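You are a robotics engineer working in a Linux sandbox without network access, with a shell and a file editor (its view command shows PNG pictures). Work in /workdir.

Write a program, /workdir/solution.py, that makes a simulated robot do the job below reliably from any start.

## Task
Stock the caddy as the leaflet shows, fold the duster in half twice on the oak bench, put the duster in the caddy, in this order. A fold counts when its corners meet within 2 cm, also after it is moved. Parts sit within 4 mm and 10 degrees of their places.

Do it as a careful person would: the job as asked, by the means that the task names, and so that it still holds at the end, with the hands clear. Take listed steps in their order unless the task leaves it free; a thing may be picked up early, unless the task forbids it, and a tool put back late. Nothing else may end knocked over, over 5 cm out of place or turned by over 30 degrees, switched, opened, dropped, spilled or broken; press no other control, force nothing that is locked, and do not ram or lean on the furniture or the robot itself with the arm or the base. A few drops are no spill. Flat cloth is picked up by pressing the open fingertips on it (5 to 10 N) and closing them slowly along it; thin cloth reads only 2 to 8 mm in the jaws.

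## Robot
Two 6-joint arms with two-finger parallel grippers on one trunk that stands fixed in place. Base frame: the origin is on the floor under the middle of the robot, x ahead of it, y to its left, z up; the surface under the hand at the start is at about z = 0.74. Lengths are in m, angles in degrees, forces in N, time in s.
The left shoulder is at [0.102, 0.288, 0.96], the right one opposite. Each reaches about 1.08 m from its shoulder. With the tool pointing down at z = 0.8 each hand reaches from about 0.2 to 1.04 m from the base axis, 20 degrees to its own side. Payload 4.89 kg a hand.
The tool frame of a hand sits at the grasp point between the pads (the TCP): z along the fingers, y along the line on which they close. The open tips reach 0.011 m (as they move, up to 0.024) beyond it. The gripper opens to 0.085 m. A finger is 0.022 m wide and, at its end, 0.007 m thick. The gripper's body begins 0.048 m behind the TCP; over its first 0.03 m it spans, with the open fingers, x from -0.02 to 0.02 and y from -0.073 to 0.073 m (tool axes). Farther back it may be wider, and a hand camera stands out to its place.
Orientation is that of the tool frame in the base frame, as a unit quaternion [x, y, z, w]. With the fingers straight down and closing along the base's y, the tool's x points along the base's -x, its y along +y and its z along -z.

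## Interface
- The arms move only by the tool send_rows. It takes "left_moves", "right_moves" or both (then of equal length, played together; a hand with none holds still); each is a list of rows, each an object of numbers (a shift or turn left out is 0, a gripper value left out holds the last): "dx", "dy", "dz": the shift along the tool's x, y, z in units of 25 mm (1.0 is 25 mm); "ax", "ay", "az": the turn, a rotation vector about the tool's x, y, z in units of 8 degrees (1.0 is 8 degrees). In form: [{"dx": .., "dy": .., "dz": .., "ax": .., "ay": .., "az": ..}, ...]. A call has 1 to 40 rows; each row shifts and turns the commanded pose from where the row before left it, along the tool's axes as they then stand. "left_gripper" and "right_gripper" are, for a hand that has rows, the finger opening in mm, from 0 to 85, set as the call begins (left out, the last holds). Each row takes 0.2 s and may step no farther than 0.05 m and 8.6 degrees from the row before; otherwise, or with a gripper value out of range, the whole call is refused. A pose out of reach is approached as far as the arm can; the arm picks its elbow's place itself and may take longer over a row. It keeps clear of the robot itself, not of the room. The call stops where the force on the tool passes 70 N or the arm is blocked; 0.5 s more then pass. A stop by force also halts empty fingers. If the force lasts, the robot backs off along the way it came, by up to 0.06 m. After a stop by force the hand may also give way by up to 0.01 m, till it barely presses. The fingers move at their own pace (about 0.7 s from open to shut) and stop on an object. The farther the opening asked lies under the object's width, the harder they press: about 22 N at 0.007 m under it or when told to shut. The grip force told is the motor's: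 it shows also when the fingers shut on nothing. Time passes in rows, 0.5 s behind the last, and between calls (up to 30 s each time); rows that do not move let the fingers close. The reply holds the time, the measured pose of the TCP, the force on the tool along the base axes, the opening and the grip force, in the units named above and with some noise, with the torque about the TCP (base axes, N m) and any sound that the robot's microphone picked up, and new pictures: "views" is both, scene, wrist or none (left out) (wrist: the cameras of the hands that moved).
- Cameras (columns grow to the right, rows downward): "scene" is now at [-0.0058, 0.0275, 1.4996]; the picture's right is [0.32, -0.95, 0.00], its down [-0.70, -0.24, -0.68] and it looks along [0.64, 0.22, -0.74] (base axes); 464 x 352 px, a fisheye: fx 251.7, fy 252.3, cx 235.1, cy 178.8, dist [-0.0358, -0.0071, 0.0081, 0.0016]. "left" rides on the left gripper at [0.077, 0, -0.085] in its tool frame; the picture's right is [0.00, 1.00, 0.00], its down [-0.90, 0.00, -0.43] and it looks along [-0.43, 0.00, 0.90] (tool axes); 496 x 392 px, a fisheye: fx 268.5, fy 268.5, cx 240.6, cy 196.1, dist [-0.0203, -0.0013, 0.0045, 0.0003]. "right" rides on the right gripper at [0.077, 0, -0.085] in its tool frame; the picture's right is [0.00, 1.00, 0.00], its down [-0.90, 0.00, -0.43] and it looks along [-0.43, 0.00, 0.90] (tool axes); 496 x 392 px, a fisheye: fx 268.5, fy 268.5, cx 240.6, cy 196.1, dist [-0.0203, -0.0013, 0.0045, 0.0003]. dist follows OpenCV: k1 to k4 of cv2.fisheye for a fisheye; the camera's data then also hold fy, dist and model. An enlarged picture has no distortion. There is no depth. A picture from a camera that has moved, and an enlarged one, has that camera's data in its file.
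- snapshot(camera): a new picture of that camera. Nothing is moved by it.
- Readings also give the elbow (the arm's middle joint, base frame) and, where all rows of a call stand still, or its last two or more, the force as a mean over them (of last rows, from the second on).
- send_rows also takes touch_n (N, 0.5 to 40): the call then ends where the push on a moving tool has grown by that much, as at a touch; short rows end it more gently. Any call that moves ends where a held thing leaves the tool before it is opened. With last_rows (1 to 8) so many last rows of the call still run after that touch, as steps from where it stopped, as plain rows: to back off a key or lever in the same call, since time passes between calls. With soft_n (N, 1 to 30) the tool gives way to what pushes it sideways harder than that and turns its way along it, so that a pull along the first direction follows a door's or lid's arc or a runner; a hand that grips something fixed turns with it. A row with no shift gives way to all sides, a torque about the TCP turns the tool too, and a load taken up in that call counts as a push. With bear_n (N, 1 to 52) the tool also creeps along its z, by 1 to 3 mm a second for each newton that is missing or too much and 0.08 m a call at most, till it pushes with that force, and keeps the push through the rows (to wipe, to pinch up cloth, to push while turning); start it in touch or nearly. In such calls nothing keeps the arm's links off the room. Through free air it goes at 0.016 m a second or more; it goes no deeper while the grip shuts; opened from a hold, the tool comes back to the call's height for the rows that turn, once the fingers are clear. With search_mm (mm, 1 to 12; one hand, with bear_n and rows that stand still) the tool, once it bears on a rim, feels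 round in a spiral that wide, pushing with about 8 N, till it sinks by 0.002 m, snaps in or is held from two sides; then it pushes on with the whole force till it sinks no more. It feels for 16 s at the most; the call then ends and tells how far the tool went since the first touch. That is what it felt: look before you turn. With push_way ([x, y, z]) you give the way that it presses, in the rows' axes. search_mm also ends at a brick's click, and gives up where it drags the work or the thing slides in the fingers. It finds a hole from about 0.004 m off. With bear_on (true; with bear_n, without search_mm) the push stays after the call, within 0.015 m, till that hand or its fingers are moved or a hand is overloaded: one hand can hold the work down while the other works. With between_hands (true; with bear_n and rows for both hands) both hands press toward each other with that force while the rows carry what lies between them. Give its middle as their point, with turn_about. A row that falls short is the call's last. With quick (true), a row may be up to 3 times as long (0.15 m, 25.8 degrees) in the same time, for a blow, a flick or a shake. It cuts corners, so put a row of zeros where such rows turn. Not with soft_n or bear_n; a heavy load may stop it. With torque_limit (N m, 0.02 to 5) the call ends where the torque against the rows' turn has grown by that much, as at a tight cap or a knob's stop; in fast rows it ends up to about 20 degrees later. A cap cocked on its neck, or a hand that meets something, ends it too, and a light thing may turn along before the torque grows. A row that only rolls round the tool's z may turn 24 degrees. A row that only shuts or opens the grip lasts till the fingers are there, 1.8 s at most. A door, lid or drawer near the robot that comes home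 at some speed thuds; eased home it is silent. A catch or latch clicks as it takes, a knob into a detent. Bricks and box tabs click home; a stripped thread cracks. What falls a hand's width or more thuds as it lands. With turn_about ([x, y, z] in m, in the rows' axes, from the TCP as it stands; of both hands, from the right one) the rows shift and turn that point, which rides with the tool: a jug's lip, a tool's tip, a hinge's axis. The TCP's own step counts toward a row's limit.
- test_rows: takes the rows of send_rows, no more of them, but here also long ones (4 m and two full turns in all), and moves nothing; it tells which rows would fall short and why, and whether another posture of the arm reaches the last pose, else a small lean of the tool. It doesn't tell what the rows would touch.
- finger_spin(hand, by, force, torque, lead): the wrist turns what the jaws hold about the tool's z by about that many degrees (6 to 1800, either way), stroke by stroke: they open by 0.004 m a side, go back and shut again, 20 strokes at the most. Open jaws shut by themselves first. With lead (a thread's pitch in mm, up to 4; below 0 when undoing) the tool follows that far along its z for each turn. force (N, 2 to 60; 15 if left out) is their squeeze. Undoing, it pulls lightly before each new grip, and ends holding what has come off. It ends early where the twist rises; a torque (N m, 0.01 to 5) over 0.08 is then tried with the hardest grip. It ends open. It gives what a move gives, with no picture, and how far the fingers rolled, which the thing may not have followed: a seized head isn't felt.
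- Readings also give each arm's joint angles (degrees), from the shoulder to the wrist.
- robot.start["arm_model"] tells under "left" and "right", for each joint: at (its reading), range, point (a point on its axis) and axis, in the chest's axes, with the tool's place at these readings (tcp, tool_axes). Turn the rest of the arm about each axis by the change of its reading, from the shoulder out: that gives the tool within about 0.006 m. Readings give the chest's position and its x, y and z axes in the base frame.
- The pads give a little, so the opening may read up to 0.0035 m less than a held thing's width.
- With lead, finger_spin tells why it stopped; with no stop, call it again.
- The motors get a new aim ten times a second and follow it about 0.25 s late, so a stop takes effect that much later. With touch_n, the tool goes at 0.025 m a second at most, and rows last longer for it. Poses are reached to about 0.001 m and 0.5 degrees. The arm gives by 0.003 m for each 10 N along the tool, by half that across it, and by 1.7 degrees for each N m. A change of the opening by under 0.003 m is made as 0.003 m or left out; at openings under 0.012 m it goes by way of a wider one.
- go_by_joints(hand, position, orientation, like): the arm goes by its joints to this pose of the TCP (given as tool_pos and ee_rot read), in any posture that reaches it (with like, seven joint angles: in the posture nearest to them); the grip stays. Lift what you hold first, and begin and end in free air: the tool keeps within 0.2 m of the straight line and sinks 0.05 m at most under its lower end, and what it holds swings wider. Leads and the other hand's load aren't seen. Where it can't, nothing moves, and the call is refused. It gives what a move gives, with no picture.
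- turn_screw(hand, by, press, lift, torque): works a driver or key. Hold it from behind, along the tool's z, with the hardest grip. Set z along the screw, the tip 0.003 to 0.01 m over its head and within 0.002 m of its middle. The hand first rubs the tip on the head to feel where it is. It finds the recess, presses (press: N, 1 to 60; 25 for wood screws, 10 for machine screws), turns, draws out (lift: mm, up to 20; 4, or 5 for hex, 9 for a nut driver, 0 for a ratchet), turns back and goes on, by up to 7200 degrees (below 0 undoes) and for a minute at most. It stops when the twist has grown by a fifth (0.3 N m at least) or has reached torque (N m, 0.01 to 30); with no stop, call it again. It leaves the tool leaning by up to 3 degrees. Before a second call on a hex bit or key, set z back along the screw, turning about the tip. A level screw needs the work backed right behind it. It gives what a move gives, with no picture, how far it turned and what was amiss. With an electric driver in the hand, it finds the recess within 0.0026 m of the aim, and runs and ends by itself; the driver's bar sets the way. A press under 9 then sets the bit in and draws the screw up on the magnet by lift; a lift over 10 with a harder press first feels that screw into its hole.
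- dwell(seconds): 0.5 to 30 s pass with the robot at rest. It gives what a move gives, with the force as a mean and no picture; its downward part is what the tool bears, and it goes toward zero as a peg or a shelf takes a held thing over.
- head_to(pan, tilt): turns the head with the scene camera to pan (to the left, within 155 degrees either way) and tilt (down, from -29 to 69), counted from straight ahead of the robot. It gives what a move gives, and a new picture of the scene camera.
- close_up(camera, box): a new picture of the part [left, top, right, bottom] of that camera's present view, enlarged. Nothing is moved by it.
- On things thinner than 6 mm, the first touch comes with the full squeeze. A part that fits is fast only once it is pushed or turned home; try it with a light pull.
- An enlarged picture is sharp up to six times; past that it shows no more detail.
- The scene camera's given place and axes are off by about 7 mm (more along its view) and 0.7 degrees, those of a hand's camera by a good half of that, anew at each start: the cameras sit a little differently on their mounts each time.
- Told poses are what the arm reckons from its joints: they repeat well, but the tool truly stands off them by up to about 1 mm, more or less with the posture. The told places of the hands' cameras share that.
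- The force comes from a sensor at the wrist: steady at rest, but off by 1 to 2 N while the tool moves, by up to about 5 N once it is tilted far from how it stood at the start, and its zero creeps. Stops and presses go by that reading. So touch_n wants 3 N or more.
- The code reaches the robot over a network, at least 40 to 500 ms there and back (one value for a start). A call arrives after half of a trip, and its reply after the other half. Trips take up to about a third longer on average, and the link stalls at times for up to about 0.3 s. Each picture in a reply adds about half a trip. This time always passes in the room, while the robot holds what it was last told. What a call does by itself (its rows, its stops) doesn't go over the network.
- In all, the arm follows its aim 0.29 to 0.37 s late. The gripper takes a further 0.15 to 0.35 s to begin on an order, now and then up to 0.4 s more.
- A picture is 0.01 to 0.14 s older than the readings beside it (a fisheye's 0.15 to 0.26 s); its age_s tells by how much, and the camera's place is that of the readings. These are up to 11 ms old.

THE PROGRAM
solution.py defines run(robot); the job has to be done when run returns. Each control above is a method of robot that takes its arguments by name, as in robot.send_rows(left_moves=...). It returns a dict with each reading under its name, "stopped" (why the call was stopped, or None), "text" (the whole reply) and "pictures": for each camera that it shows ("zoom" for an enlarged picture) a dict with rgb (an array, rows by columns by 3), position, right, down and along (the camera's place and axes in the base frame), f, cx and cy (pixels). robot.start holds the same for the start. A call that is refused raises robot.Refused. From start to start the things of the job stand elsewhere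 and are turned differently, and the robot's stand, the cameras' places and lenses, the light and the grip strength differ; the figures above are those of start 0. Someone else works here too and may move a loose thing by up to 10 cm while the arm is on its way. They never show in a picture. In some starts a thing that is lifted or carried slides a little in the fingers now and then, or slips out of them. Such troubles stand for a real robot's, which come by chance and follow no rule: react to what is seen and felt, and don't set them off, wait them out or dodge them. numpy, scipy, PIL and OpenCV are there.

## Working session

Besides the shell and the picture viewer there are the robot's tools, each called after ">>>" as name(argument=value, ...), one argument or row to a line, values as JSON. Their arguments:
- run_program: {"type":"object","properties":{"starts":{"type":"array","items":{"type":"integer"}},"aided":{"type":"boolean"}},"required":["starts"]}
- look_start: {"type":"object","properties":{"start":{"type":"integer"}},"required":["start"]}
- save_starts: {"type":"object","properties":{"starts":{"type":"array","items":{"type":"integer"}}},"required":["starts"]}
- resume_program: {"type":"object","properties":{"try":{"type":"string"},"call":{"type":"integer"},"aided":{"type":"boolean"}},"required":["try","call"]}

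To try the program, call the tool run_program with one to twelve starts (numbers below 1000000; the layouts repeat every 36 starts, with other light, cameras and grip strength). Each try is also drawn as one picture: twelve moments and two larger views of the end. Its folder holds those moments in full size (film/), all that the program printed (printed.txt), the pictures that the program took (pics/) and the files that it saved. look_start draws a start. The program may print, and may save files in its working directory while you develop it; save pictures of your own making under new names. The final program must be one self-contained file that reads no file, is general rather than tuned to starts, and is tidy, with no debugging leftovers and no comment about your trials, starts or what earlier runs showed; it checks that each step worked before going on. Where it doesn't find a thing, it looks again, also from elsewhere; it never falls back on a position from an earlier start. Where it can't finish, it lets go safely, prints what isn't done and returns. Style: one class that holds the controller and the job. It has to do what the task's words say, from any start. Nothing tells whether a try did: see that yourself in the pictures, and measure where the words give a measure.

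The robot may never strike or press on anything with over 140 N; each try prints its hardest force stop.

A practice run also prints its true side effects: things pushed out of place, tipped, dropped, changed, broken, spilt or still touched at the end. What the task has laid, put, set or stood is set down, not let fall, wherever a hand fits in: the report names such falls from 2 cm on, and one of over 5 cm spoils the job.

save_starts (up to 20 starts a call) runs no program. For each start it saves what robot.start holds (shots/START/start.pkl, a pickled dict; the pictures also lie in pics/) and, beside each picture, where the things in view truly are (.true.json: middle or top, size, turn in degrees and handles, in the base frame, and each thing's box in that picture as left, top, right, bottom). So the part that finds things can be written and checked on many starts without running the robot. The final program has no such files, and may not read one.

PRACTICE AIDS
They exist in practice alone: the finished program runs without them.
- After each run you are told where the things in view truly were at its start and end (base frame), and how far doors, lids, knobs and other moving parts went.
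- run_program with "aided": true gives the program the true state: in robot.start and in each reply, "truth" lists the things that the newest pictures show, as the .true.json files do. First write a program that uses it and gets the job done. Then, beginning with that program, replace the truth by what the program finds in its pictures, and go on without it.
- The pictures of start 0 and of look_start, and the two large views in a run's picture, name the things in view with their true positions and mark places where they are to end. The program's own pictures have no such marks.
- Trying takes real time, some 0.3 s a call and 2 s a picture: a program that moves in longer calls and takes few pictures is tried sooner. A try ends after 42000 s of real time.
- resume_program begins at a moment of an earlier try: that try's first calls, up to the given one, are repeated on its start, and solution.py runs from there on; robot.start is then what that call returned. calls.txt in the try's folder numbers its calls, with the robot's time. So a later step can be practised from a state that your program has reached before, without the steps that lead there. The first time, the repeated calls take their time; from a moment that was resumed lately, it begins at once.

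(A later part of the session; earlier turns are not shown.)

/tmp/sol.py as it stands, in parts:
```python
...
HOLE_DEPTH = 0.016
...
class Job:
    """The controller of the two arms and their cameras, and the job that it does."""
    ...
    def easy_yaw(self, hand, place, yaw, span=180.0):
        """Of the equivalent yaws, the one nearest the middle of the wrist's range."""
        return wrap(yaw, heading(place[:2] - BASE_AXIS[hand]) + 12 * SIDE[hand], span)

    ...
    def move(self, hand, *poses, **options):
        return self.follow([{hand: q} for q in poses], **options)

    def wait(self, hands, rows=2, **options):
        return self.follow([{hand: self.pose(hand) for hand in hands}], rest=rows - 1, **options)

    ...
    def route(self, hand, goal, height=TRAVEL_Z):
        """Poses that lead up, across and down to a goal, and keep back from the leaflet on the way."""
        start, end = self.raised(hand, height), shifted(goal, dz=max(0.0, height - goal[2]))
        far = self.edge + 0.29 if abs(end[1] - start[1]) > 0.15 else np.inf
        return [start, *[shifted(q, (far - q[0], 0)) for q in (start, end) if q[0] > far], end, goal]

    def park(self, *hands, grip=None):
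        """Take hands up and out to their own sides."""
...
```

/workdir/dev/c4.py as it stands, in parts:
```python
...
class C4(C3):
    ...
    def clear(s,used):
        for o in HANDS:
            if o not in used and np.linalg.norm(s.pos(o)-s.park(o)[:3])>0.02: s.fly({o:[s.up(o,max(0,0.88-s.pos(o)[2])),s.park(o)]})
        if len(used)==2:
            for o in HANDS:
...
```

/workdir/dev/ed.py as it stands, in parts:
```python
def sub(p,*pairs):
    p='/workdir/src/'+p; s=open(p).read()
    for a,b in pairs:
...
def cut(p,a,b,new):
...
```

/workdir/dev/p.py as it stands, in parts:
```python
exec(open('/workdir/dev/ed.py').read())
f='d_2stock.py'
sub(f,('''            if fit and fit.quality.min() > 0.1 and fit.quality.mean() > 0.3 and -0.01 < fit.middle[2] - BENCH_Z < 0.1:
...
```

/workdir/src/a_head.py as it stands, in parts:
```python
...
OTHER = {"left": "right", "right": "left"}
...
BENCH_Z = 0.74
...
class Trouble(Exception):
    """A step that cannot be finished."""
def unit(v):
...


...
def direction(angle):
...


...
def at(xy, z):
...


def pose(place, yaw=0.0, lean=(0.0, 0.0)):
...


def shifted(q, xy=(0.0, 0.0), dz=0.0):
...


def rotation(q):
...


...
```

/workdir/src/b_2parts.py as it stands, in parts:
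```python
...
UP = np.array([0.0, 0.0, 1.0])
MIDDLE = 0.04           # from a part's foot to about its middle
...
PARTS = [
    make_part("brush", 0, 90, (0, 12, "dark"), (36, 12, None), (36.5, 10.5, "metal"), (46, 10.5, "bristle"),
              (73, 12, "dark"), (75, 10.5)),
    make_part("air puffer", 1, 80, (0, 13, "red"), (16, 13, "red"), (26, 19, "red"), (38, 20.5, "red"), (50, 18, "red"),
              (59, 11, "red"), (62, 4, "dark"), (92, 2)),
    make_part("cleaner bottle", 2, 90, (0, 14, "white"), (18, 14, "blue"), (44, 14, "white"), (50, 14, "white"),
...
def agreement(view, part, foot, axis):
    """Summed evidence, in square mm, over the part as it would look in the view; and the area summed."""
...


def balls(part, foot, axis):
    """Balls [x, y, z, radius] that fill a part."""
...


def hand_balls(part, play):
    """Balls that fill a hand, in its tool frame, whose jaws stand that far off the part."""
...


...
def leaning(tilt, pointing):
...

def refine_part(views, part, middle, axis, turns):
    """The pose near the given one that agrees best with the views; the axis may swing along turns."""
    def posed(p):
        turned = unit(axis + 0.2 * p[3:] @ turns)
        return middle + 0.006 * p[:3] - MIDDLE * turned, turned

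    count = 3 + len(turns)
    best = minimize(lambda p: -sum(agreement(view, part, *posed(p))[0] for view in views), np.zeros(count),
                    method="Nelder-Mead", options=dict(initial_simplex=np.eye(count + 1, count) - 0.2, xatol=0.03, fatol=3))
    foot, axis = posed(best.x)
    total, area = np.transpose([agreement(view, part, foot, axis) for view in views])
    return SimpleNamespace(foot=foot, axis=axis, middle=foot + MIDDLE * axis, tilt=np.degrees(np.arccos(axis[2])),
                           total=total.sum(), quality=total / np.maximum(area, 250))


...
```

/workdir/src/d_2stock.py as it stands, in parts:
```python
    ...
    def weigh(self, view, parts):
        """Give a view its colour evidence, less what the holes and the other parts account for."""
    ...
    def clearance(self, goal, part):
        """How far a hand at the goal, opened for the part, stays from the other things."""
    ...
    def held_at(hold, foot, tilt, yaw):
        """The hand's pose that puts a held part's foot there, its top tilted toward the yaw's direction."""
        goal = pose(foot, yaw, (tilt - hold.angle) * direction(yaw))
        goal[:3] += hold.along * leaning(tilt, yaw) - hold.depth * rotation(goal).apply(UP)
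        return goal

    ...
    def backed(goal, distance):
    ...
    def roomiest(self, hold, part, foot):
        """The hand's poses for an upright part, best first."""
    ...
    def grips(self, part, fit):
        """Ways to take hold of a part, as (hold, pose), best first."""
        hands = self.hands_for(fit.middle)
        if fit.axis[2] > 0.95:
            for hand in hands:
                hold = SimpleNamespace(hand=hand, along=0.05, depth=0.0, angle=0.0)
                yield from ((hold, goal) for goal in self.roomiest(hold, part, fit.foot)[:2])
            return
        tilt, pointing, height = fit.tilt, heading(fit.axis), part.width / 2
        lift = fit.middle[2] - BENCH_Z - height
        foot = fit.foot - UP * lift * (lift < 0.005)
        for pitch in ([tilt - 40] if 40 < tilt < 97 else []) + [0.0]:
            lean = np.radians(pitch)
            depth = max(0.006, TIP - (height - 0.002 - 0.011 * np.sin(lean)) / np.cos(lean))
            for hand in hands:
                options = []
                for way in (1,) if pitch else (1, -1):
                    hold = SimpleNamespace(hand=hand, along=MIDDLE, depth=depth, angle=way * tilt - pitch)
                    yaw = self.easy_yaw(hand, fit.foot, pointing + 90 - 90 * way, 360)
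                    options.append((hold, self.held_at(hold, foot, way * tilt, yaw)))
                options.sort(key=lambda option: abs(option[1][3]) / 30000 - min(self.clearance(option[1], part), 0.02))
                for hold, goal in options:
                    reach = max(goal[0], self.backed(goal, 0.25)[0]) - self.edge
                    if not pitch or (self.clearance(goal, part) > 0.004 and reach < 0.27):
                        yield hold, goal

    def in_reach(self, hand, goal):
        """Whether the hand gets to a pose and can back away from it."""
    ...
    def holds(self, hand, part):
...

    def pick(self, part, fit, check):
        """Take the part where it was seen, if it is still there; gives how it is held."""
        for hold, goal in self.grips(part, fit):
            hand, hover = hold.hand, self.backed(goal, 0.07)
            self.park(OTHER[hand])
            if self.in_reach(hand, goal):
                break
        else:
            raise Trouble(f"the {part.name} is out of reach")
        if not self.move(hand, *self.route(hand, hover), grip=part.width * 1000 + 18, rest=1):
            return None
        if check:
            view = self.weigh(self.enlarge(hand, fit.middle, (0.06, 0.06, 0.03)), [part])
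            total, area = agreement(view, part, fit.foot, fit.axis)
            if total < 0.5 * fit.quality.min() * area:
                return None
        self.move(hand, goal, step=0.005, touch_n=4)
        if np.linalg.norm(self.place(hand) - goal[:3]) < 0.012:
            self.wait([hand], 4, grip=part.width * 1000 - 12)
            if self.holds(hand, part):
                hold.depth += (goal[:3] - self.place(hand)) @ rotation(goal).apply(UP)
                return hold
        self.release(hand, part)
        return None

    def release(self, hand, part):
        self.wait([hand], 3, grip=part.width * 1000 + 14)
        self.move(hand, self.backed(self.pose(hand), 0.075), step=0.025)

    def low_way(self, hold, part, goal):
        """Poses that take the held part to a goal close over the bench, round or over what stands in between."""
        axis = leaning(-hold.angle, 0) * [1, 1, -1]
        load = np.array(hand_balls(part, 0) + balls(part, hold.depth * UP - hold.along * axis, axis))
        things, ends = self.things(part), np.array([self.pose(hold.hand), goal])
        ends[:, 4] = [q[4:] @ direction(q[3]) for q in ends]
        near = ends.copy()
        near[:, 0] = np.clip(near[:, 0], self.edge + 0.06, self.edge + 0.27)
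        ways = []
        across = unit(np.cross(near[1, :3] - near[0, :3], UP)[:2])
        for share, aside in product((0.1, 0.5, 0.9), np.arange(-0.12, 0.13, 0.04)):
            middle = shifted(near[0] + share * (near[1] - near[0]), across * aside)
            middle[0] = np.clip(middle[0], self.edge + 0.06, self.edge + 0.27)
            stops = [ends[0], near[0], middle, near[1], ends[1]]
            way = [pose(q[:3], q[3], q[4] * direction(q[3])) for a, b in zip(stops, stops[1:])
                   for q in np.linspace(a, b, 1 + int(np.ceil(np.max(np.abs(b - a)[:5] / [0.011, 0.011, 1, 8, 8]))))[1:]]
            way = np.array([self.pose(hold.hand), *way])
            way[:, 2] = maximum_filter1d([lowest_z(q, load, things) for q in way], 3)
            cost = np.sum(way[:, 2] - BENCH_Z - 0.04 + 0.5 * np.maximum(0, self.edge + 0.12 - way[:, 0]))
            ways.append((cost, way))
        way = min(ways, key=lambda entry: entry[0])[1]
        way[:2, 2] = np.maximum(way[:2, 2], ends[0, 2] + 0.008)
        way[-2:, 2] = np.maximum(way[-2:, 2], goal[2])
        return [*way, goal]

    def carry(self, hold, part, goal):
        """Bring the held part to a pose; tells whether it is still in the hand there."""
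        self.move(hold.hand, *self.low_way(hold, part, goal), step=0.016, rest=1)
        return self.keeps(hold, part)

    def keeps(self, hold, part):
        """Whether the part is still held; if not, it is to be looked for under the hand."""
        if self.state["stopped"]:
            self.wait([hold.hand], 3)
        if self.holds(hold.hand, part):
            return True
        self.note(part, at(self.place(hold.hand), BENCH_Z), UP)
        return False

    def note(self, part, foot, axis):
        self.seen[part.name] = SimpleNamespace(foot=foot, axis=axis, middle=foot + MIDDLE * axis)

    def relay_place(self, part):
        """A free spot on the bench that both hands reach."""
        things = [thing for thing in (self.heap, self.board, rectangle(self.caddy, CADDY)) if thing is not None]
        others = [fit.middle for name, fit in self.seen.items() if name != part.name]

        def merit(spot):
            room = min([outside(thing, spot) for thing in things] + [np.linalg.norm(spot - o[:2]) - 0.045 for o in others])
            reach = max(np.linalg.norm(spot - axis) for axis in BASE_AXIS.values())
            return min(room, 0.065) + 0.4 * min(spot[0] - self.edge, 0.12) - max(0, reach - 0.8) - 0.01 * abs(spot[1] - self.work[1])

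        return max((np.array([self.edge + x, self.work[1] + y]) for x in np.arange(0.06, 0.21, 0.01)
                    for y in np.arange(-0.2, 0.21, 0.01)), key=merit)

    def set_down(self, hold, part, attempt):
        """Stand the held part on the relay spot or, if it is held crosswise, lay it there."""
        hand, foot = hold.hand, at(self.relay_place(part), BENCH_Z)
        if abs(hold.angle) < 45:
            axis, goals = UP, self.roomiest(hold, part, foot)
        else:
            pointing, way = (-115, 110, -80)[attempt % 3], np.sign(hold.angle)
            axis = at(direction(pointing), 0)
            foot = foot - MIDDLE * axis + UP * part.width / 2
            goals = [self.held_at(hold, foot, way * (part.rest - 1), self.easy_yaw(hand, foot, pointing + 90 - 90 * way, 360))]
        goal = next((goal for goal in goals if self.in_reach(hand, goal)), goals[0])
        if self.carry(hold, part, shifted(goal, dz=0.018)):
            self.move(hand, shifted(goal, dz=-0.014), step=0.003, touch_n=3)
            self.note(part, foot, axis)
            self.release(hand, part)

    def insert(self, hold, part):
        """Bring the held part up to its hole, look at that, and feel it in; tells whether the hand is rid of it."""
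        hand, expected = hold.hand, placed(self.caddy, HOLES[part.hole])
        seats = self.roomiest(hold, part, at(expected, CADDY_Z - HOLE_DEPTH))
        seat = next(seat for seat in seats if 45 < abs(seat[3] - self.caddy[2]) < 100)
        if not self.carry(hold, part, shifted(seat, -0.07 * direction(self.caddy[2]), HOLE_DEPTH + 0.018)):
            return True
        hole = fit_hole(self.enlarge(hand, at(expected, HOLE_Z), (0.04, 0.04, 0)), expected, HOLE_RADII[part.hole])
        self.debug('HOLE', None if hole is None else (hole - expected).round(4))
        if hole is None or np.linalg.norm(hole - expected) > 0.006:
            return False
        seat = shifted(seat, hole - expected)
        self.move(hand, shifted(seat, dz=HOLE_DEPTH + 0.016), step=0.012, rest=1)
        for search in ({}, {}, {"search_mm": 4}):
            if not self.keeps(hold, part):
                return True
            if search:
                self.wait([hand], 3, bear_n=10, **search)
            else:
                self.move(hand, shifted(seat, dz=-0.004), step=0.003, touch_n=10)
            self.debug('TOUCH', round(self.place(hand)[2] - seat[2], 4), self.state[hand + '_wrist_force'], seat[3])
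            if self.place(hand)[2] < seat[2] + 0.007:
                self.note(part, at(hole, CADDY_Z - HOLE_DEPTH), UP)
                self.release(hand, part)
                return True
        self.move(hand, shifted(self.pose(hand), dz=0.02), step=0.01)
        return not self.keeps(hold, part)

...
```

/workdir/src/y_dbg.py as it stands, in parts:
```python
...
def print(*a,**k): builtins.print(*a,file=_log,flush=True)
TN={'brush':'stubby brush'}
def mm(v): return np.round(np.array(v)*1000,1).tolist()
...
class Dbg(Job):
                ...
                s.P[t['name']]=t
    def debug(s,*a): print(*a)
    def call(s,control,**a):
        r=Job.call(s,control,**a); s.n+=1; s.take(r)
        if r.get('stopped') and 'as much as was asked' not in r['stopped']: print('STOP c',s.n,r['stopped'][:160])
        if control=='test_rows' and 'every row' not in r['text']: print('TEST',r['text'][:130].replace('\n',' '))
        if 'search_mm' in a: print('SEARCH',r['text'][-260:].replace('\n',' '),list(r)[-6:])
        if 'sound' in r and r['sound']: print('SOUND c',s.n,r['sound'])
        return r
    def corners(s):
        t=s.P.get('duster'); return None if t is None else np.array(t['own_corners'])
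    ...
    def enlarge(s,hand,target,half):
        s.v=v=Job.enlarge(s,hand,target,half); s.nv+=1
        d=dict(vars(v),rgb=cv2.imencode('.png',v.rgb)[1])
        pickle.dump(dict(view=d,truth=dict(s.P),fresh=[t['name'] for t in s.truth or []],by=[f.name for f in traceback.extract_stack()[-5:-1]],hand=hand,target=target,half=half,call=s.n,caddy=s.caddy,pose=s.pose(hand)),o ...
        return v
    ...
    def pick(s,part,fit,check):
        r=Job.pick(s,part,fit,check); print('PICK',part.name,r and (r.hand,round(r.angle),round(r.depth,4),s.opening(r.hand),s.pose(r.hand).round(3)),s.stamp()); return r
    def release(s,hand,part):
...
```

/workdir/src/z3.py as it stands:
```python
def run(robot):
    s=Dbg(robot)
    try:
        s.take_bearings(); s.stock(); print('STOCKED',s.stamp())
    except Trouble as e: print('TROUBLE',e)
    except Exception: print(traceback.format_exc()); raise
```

```bash
cd /workdir; cat dev/ed.py; cat dev/mk2.sh; cat dev/brief.py; cat dev/t3.py; cat dev/sheet.py; cat dev/mock.py | head -60; cat src/z2.py
```

```text
def sub(p,*pairs):
    p='/workdir/src/'+p; s=open(p).read()
    for a,b in pairs:
        assert s.count(a)==1,(p,a,s.count(a)); s=s.replace(a,b)
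    open(p,'w').write(s)
def cut(p,a,b,new):
    p='/workdir/src/'+p; s=open(p).read(); i=s.index(a); j=s.index(b,i) if b else len(s)
    open(p,'w').write(s[:i]+new+s[j:])
#!/bin/bash
cd /workdir/src; cat a_head.py $(ls b_*.py 2>/dev/null) c_motion.py $(ls d_*.py 2>/dev/null) e_cloth.py $(ls f_*.py 2>/dev/null) "$@" > ../solution.py; python3 -m py_compile ../solution.py
import sys,re
for f in sys.argv[1:]:
    print('=====',f); n=0
    for l in open(f'runs/{f}/log.txt'):
        l=l.rstrip()
        if l.startswith('CAL') or l.startswith('SEARCH') : continue
        if l.startswith('   truth') and not any(k in l for k in('caddy','board','leaflet')): continue
        if l.startswith('seated'): print(l.split()[-1],end=' '); continue
        if l.startswith('SCAN'): continue
        if l.startswith('  LOC'):
            m=re.search(r'ERR \[(.*?)\]',l)
            if m and max(abs(float(x)) for x in m.group(1).split(','))<2.6: continue
        l=re.sub(r'np.float64|array|real \d+ ','',l); l=re.sub(r' +',' ',l)
        if l.startswith('RELEASE') or l.startswith('INSERT'): continue
        print(l[:150]); n+=1
        if n>int(__import__('os').environ.get('N',40)): break
exec(open('/workdir/dev/sheet.py').read())
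import importlib.util,time,os
os.system('cd /workdir/src; cat a_head.py b_*.py c_motion.py d_*.py e_cloth.py > /tmp/sol.py')
sp=importlib.util.spec_from_file_location('sol','/tmp/sol.py'); m=importlib.util.module_from_spec(sp); sp.loader.exec_module(m)
def job(w):
    s=m.Job.__new__(m.Job); T=w['truth']; c=T['caddy']; s.caddy=np.array([*c['centre'][:2],c['yaw']+90]); s.seen={}
    s.edge=s.caddy[0]-0.189; s.work=np.array([s.edge+0.168,s.caddy[1]+0.335,0.74]); s.board=None
    d=np.array(T['duster']['centre'][:2]); s.heap=d+0.1*m.direction(np.arange(0,360,1.2)).T
    for p in m.PARTS:
        t=T.get(TN.get(p.name,p.name))
        if t and t['tilt']<5: s.note(p,np.array(t['centre'])-m.UP*p.heights[-1]/2,m.UP)
    return s
if __name__=='__main__':
    w=views('025_start122')[11]; s=job(w)
    for part,ang,st in ((m.PARTS[0],0,None),(m.PARTS[2],90,m.pose([0.821,0.394,0.767],0)),(m.PARTS[2],40,m.pose([0.574,-0.001,0.767],-115,-50*m.direction(-115)*-1))):
        hold=m.SimpleNamespace(hand='left',along=0.05 if ang==0 else 0.04,depth=0 if ang==0 else 0.014 if ang==90 else 0.02,angle=ang)
        if st is None: st=s.held_at(hold,s.seen[part.name].foot,0,-36)
        s.pose=lambda h:st
        foot=m.at(s.relay_place(part),0.74)
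        goal=s.roomiest(hold,part,foot)[0] if ang<45 else s.held_at(hold,foot+m.UP*0.014,90,-115)
        t0=time.time(); way=s.low_way(hold,part,m.shifted(goal,dz=0.018)); print(part.name,len(way),time.time()-t0,'duster',w['truth']['duster']['centre'],'edge',s.edge); print(np.array(way)[::4].round(3)); print(way[-2].round(3),way[-1].round(3))
    # false positives
    for r in ('025_start140','025_start117','025_start111','025_start124'):
        W=views(r); W=[w for w in W if w['by'][-2]=='scan']
        for a,b in list(zip(W[::2],W[1::2]))[:14]:
            s=job(b)
            for p in m.PARTS:
                if p.name!='brush' and not(r.endswith('124') and p.hole==2): continue
                vs=[s.weigh(x['view'],[p]) for x in (a,b)]; f=m.locate_part(vs,p)
                if f and f.quality.min()>0.1 and f.quality.mean()>0.25:
                    err=np.linalg.norm(f.foot+f.axis*p.heights[-1]/2-b['truth'][TN.get(p.name,p.name)]['centre'])
                    print(b['file'],p.name,'err %.0f'%(err*1000),f.quality.round(2),round(f.total),f.middle.round(3),round(f.tilt))
exec(open('/workdir/dev/lib.py').read())
def sheet(ims,out,cols,h=330,labels=None):
    T=[]
    for i,im in enumerate(ims):
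        k=h/max(im.shape[:2]); a=cv2.resize(im,None,fx=k,fy=k,interpolation=cv2.INTER_AREA if k<1 else cv2.INTER_CUBIC); t=np.zeros((h,h,3),np.uint8); t[:a.shape[0],:a.shape[1]]=a[:h,:h]
        if labels: cv2.putText(t,str(labels[i]),(3,12),0,0.42,(255,0,255),1)
        T.append(t)
    while len(T)%cols: T.append(np.zeros((h,h,3),np.uint8))
    Image.fromarray(np.vstack([np.hstack(T[i:i+cols]) for i in range(0,len(T),cols)])).save(out)
def data(run='023'): return {int(f.split('start')[1].split('/')[0]):pickle.load(open(f,'rb')) for f in sorted(glob.glob(f'/workdir/runs/{run}_*/d.pkl'))}
def views(pat):
    out=[]
    for f in sorted(glob.glob(f'/workdir/runs/{pat}/w*.pkl')):
        d=pickle.load(open(f,'rb')); v=SimpleNamespace(**d['view']); v.rgb=cv2.imdecode(v.rgb,1); d['view']=v; d['file']=f.split('runs/')[1][:-4]; out.append(d)
    return out
TN={'brush':'stubby brush'}
def drawn_mask(view,part,foot,axis):
    side = unit(np.cross(axis, [0.6, 0.3, 0.7])); circle = direction(np.arange(0, 360, 22.5)).T @ [side, np.cross(axis, side)]
    pixels = np.int32(project(view, foot + part.heights[:, None, None] * axis + part.radii[:, None, None] * circle)*16); drawn=np.zeros(view.rgb.shape[:2],np.uint8)
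    for band in np.argsort(-np.abs(part.middles - (view.place - foot) @ axis)): cv2.fillConvexPoly(drawn, cv2.convexHull(pixels[band:band + 2].reshape(-1, 2)), int(band+1), shift=4)
    return drawn
def overlay(view,part,foot,axis,size=0.12,rgb=None):
    m=drawn_mask(view,part,foot,axis); c=foot+0.04*axis; px=project(view,c); k=view.focus[0]/((c-view.place)@view.axes[:,2]); z=300/(size*k)
    M=np.array([[z,0,150-z*px[0]],[0,z,150-z*px[1]]]); im=cv2.warpAffine(view.rgb if rgb is None else rgb,M,(300,300),flags=cv2.INTER_CUBIC)
    w=SimpleNamespace(**dict(vars(view),rgb=im,focus=view.focus*z,centre=view.centre*z+M[:,2])); m=drawn_mask(w,part,foot,axis)
    e=cv2.morphologyEx(m,cv2.MORPH_GRADIENT,np.ones((2,2)))>0; im=im.copy(); im[e]=im[e]*0.5+np.array([127,127,0]); return im
"""Kinematic stand-in, only to catch coding errors before a real try."""
import sys,os,pickle,json,copy,numpy as np,cv2,importlib.util
from scipy.spatial.transform import Rotation as Rot
class Refused(Exception): pass
class Mock:
    Refused=Refused
    def __init__(s,n):
        s.start=pickle.load(open(f'/workdir/shots/{n}/start.pkl','rb'))
        s.truth=json.load(open(f'/workdir/shots/{n}/pics/000_scene.true.json'))['things']; s.start['truth']=s.truth
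        s.st={k:v for k,v in s.start.items() if k!='pictures'}
        s.p={h:np.array(s.start[h+'_tool_pos']) for h in('left','right')}; s.R={h:Rot.from_quat(s.start[h+'_ee_rot']) for h in s.p}
        cad=[t for t in s.truth if t['name']=='caddy' and 'centre' in t][0]; s.W=np.array(cad['centre'])+[-0.02,0.325,-0.014]
        s.C=s.W+np.array([[1,1,0],[1,-1,0],[-1,-1,0],[-1,1,0]])*0.153
        [t for t in s.truth if t['name']=='duster'][0]['own_corners']=s.C.tolist(); s.calls=0
    def pic(s,c,box=None):
        p=dict(s.start['pictures'][c])
        if c!='scene':
            p['position']=s.p[c]+s.R[c].apply([0.077,0,-0.085]); p['right'],p['down'],p['along']=s.R[c].apply([[0,1,0],[-0.903,0,-0.4297],[-0.4297,0,0.903]])
        if box is not None:
            assert box[2]>box[0] and box[3]>box[1],box
            k=496/max(box[2]-box[0],box[3]-box[1]); p.pop('dist',None); p.pop('fy',None); p['f']*=k*0.9; p['cx']=(p['cx']-box[0])*k; p['cy']=(p['cy']-box[1])*k
            img=np.zeros((int((box[3]-box[1])*k),int((box[2]-box[0])*k),3),np.uint8)+np.uint8([190,150,110])
            q=(s.C-p['position'])@np.c_[p['right'],p['down'],p['along']]
            cv2.fillPoly(img,[np.int32(q[:,:2]/q[:,2:]*p['f']+[p['cx'],p['cy']])],(210,175,50)); p['rgb']=img
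        return p
    def reply(s,pics=None):
        s.calls+=1
        for h in s.p: s.st[h+'_tool_pos']=s.p[h].tolist(); s.st[h+'_ee_rot']=s.R[h].as_quat().tolist()
        r=copy.deepcopy(s.st); r.update(stopped=None,text='mock',pictures=pics or {}); return r
    def send_rows(s,**a):
        n={len(a[h+'_moves']) for h in s.p if h+'_moves' in a}; assert len(n)==1 and 1<=min(n)<=40,n
        k=3 if a.get('quick') else 1
        for h in s.p:
            for r in a.get(h+'_moves',[]):
                d=np.array([r.get(x,0) for x in('dx','dy','dz')])*0.025; w=np.array([r.get(x,0) for x in('ax','ay','az')])*8
                assert np.linalg.norm(d)<=0.05*k and (np.linalg.norm(w)<=8.6*k or (np.hypot(w[0],w[1])<1e-3 and abs(w[2])<24)),(d,w)
                s.p[h]=s.p[h]+s.R[h].apply(d); s.R[h]=s.R[h]*Rot.from_rotvec(w,degrees=True)
            if h+'_gripper' in a: assert 0<=a[h+'_gripper']<=85; s.st[h+'_grip_width']=max(0.0024,a[h+'_gripper']/1000)
        s.st['time_s']+=min(n)*0.2+0.8; v=a.get('views')
        return s.reply({c:s.pic(c) for c in (['scene'] if v in('scene','both') else [])+([h for h in s.p if h+'_moves' in a] if v in('wrist','both') else [])})
    def test_rows(s,**a): return s.reply()
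    def dwell(s,**a): return s.reply()
    def head_to(s,**a): return s.reply({'scene':s.pic('scene')})
    def snapshot(s,camera): return s.reply({camera:s.pic(camera)})
    def close_up(s,camera,box): return s.reply({'zoom':s.pic(camera,box)})
if __name__=='__main__':
    os.makedirs('/tmp/mock',exist_ok=True); os.chdir('/tmp/mock')
    for n in map(int,sys.argv[1:] or [0]):
        sp=importlib.util.spec_from_file_location('sol','/workdir/solution.py'); m=importlib.util.module_from_spec(sp); sp.loader.exec_module(m)
        r=Mock(n); m.run(r); print('ok',n,'calls',r.calls,'sim',round(r.st['time_s']))
NAMES=['stubby brush','air puffer','cleaner bottle','swab tube']
def run(robot):
    s=Dbg(robot); s.from_truth(); D=[]; P={}
    def keep(tag,v,hand):
        for t in s.truth:
            if 'top' not in t: P[t['name']]=t
        D.append(dict(tag=tag,view=v,truth=dict(P),hand=hand,pose=s.pose(hand))); pickle.dump(D,open('d.pkl','wb'))
    for t in s.truth:
        if 'top' not in t: P[t['name']]=t
    s.follow([{'left':pose([0.52,0.42,1.1]),'right':pose([0.6,-0.27,1.1])}],grip=0,rest=1)
    keep('caddy',s.enlarge('right',[[0.6+i*0.28,-0.27+j*0.3,0.76] for i in (-1,0,1) for j in (-1,0,1)]),'right')
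    c=np.array(P['caddy']['centre'][:2])+[0.102,0]
    pts=[at(c+[i*0.04,j*0.115],0.77) for i in (-1,1) for j in (-1,0,1)]
    for yaw,off,h in ((0,(0.05,0),0.3),(0,(0.09,0.0),0.13),(90,(0,0.15),0.2),(90,(-0.04,0.06),0.14),(-70,(0,-0.1),0.16)):
        ok=s.move('right',pose(at(c+off,0.77+h),yaw),rest=2); keep('cal',s.enlarge('right',pts),'right')
    s.park('right')
    b=s.work[:2]+[0.04,0.27]
    keep('over',s.look_down('left',b,(0.24,0.19),0.36),'left')
    s.move('left',pose(at(b+[-0.05,-0.12],1.02),60),rest=2)
    keep('obl',s.enlarge('left',[at(b+[i*0.22,j*0.16],z) for i in (-1,0,1) for j in (-1,0,1) for z in (0.74,0.84)]),'left')
    for n in NAMES:
        p=np.array(P[n]['centre']); yaw=s.easy_yaw('left',p,s.dice.uniform(0,180))
        s.move('left',pose(at(p,0.93),yaw),rest=2,grip=60)
        keep('near '+n,s.enlarge('left',[p+[i*0.09,j*0.09,k*0.04] for i in (-1,1) for j in (-1,1) for k in (-1,1)]),'left')
    if robot.start['truth'] and abs(s.dice.uniform())<2:
        s.move("left",pose(at(b+[0.0,-0.16],0.93),90),pose(at(b+[0.0,-0.16],0.88),90,(0,-25)),rest=2,grip=85)
        for n in NAMES:
            p=np.array(P[n]['centre'])
            keep('side '+n,s.enlarge('left',[p+[i*0.04,j*0.04,k*0.05] for i in (-1,1) for j in (-1,1) for k in (-1,1)]),'left')
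```

```bash
cd /workdir; cat > /tmp/e.py <<'EOF'
exec(open('/workdir/dev/ed.py').read())
sub('b_2parts.py',('''def refine_part(''','''def make_hold(hand, along, depth, angle):
    """How a part sits in a hand: its foot and axis in the tool frame, and its angle to the fingers."""
    axis = -leaning(angle, 0)
    return SimpleNamespace(hand=hand, angle=angle, axis=axis, foot=depth * UP - along * axis)


def refine_part('''))
sub('d_2stock.py',
('''        goal[:3] += hold.along * leaning(tilt, yaw) - hold.depth * rotation(goal).apply(UP)
''','''        goal[:3] -= rotation(goal).apply(hold.foot)
'''),
('''hold = SimpleNamespace(hand=hand, along=0.05, depth=0.0, angle=0.0)''','''hold = make_hold(hand, 0.05, 0.0, 0.0)'''),
('''hold = SimpleNamespace(hand=hand, along=MIDDLE, depth=depth, angle=way * tilt - pitch)''','''hold = make_hold(hand, MIDDLE, depth, way * tilt - pitch)'''),
('''        axis = leaning(-hold.angle, 0) * [1, 1, -1]
        load = np.array(hand_balls(part, 0) + balls(part, hold.depth * UP - hold.along * axis, axis))
''','''        load = np.array(hand_balls(part, 0) + balls(part, hold.foot, hold.axis))
'''))
cut('d_2stock.py','    def pick(','    def release(','''    def pick(self, part, fit, check):
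        """Take the part where it was seen, if it is still there; gives how it is held."""
        for hold, goal in self.grips(part, fit):
            hand = hold.hand
            self.park(OTHER[hand])
            if self.in_reach(hand, goal):
                break
        else:
            raise Trouble(f"the {part.name} is out of reach")
        shifts = [direction(goal[3] + 90) * reach for reach in np.linspace(-0.018, 0.018, 13) * (abs(hold.angle) > 45)]
        aside = max(shifts, key=lambda xy: min(self.clearance(shifted(goal, xy), part), 0) - np.linalg.norm(xy) / 5)
        goal = shifted(goal, aside)
        if not self.move(hand, *self.route(hand, self.backed(goal, 0.07)), grip=part.width * 1000 + 18, rest=1):
            return None
        if check:
            view = self.weigh(self.enlarge(hand, fit.middle, (0.06, 0.06, 0.03)), [part])
            total, area = agreement(view, part, fit.foot, fit.axis)
            if total < 0.5 * fit.quality.min() * area:
                return None
        self.move(hand, goal, step=0.003, touch_n=4)
        if np.linalg.norm(aside) > 0.008 and self.place(hand)[2] > goal[2] + 0.005:
            # One finger has landed on the part, which lies against a wall: roll it clear.
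            self.move(hand, shifted(self.pose(hand), 0.018 * unit(aside)), step=0.002, bear_n=3, rest=6)
        short = (goal[:3] - self.place(hand)) @ rotation(goal).apply(UP)
        if short < 0.012:
            self.wait([hand], 4, grip=part.width * 1000 - 12)
            if self.holds(hand, part):
                hold.foot[2] += short
                return hold
        self.release(hand, part)
        return None

''')
cut('d_2stock.py','    def carry(','    def keeps(','''    def carry(self, hold, part, goal):
        """Bring the held part to a pose, stretch by stretch; tells whether it got there, held as before."""
        way = self.low_way(hold, part, goal)
        for stretch in np.array_split(way, (len(way) + 3) // 4):
            self.move(hold.hand, *stretch, step=0.016, rest=1)
            if not self.keeps(hold, part) or self.has_slid(hold, part):
                return False
        return True

    def has_slid(self, hold, part):
        """Look whether the part has slid or swung in the jaws, and if so note how it sits now."""
        place, turn = self.place(hold.hand), self.turn(hold.hand)
        middle = place + turn.apply(hold.foot + 0.03 * hold.axis)
        view = self.weigh(self.enlarge(hold.hand, middle, np.full(3, 0.04)), [part])
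        seats = []
        for slide, swing in product(np.arange(0, 0.04, 0.004), range(-32, 33, 8)):
            spin = Rotation.from_euler("y", swing, degrees=True)
            foot, axis = spin.apply(hold.foot + turn.inv().apply(-slide * UP)), spin.apply(hold.axis)
            total, area = agreement(view, part, place + turn.apply(foot), turn.apply(axis))
            seats.append((total, slide < 0.006 and not swing, dict(foot=foot, axis=axis, angle=hold.angle + swing)))
        best, _, seat = max(seats, key=lambda entry: entry[0])
        steady = max(total for total, same, _ in seats if same)
        self.debug('INHAND', hold, seat, best, steady, area)
        if best - steady < 0.08 * area:
            return False
        vars(hold).update(seat)
        return True

''')
cut('d_2stock.py','    def set_down(','    def insert(','''    def set_down(self, hold, part, attempt):
        """Stand the held part on the relay spot or, if it is held crosswise, lay it there."""
        hand, spot = hold.hand, at(self.relay_place(part), BENCH_Z)
        for _ in range(5):
            if abs(hold.angle) < 60:
                foot, axis, goals = spot, UP, self.roomiest(hold, part, spot)
            else:
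                pointing, way = (-115, 110, -80)[attempt % 3], np.sign(hold.angle)
                axis = at(direction(pointing), 0)
                foot = spot - MIDDLE * axis + UP * part.width / 2
                yaw = self.easy_yaw(hand, foot, pointing + 90 - 90 * way, 360)
                goals = [self.held_at(hold, foot, way * (part.rest - 1), yaw)]
            goal = next((goal for goal in goals if self.in_reach(hand, goal)), goals[0])
            if self.carry(hold, part, shifted(goal, dz=0.018)):
                break
            if not self.keeps(hold, part):
                return
        self.move(hand, pose(at(self.place(hand), goal[2] - 0.014), *np.split(self.pose(hand)[3:], [1])[0], self.pose(hand)[4:]),
                  step=0.003, touch_n=3)
        self.note(part, foot, axis)
        self.release(hand, part)

''')
sub('d_2stock.py',('''        self.move(hand, pose(at(self.place(hand), goal[2] - 0.014), *np.split(self.pose(hand)[3:], [1])[0], self.pose(hand)[4:]),
                  step=0.003, touch_n=3)
''','''        self.move(hand, shifted(self.pose(hand), dz=goal[2] - 0.014 - self.place(hand)[2]), step=0.003, touch_n=3)
'''),
('''HOLE_DEPTH + 0.018)):
            return True
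''','''HOLE_DEPTH + 0.018)):
            return not self.keeps(hold, part)
'''),
('''        self.move(hand, shifted(seat, dz=HOLE_DEPTH + 0.016), step=0.012, rest=1)
''','''        if not self.carry(hold, part, shifted(seat, dz=HOLE_DEPTH + 0.016)):
            return not self.keeps(hold, part)
'''))
sub('y_dbg.py',('''    def debug(s,*a): print(*a)
''','''    def debug(s,*a):
        if a[0]=='INHAND':
            _,hold,seat,best,steady,area=a; h=hold.hand; t=s.P.get(TN.get(s.cur.name,s.cur.name)); o=''
            if t: o='truemid-exp '+str(mm(s.turn(h).inv().apply(np.array(t['centre'])-s.place(h))-hold.foot-hold.axis*s.cur.heights[-1]/2))+f" tilt {t['tilt']}"
            print('INHAND',s.cur.name[:5],'ang',round(hold.angle),'d',mm(seat['foot']-hold.foot),round(seat['angle']-hold.angle),f'best {best/area:.2f} gain {(best-steady)/area:.2f}',o,'w',s.nv)
        else: print(*a)
    def has_slid(s,hold,part):
        s.cur=part; s.hold0=SimpleNamespace(**vars(hold)); return Job.has_slid(s,hold,part)
'''),
("round(r.depth,4),",""),("caddy=s.caddy,pose","hold=getattr(s,'hold0',None),part=getattr(s,'cur',PARTS[0]).hole,caddy=s.caddy,pose"))
EOF
python /tmp/e.py && bash dev/mk2.sh y_dbg.py z3.py && python - <<'EOF'
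exec(open('/workdir/dev/t3.py').read().split("if __name__")[0])
for ang in (0,40,90,-90):
    h=m.make_hold('left',0.04,0.01,ang); print(h.axis, m.leaning(-ang,0)*[1,1,-1])
    sp=m.Rotation.from_euler('y',8,degrees=True); print(sp.apply(h.axis), m.make_hold('left',0.04,0.01,ang+8).axis)
EOF
```

```text
[-0. -0. -1.] [ 0.  0. -1.]
[-0.1392  0.     -0.9903] [-0.1392 -0.     -0.9903]
[-0.6428 -0.     -0.766 ] [-0.6428 -0.     -0.766 ]
[-0.7431  0.     -0.6691] [-0.7431 -0.     -0.6691]
[-1. -0. -0.] [-1. -0. -0.]
[-0.9903  0.      0.1392] [-0.9903 -0.      0.1392]
[ 1.  0. -0.] [ 1.  0. -0.]
[ 0.9903  0.     -0.1392] [ 0.9903  0.     -0.1392]
```

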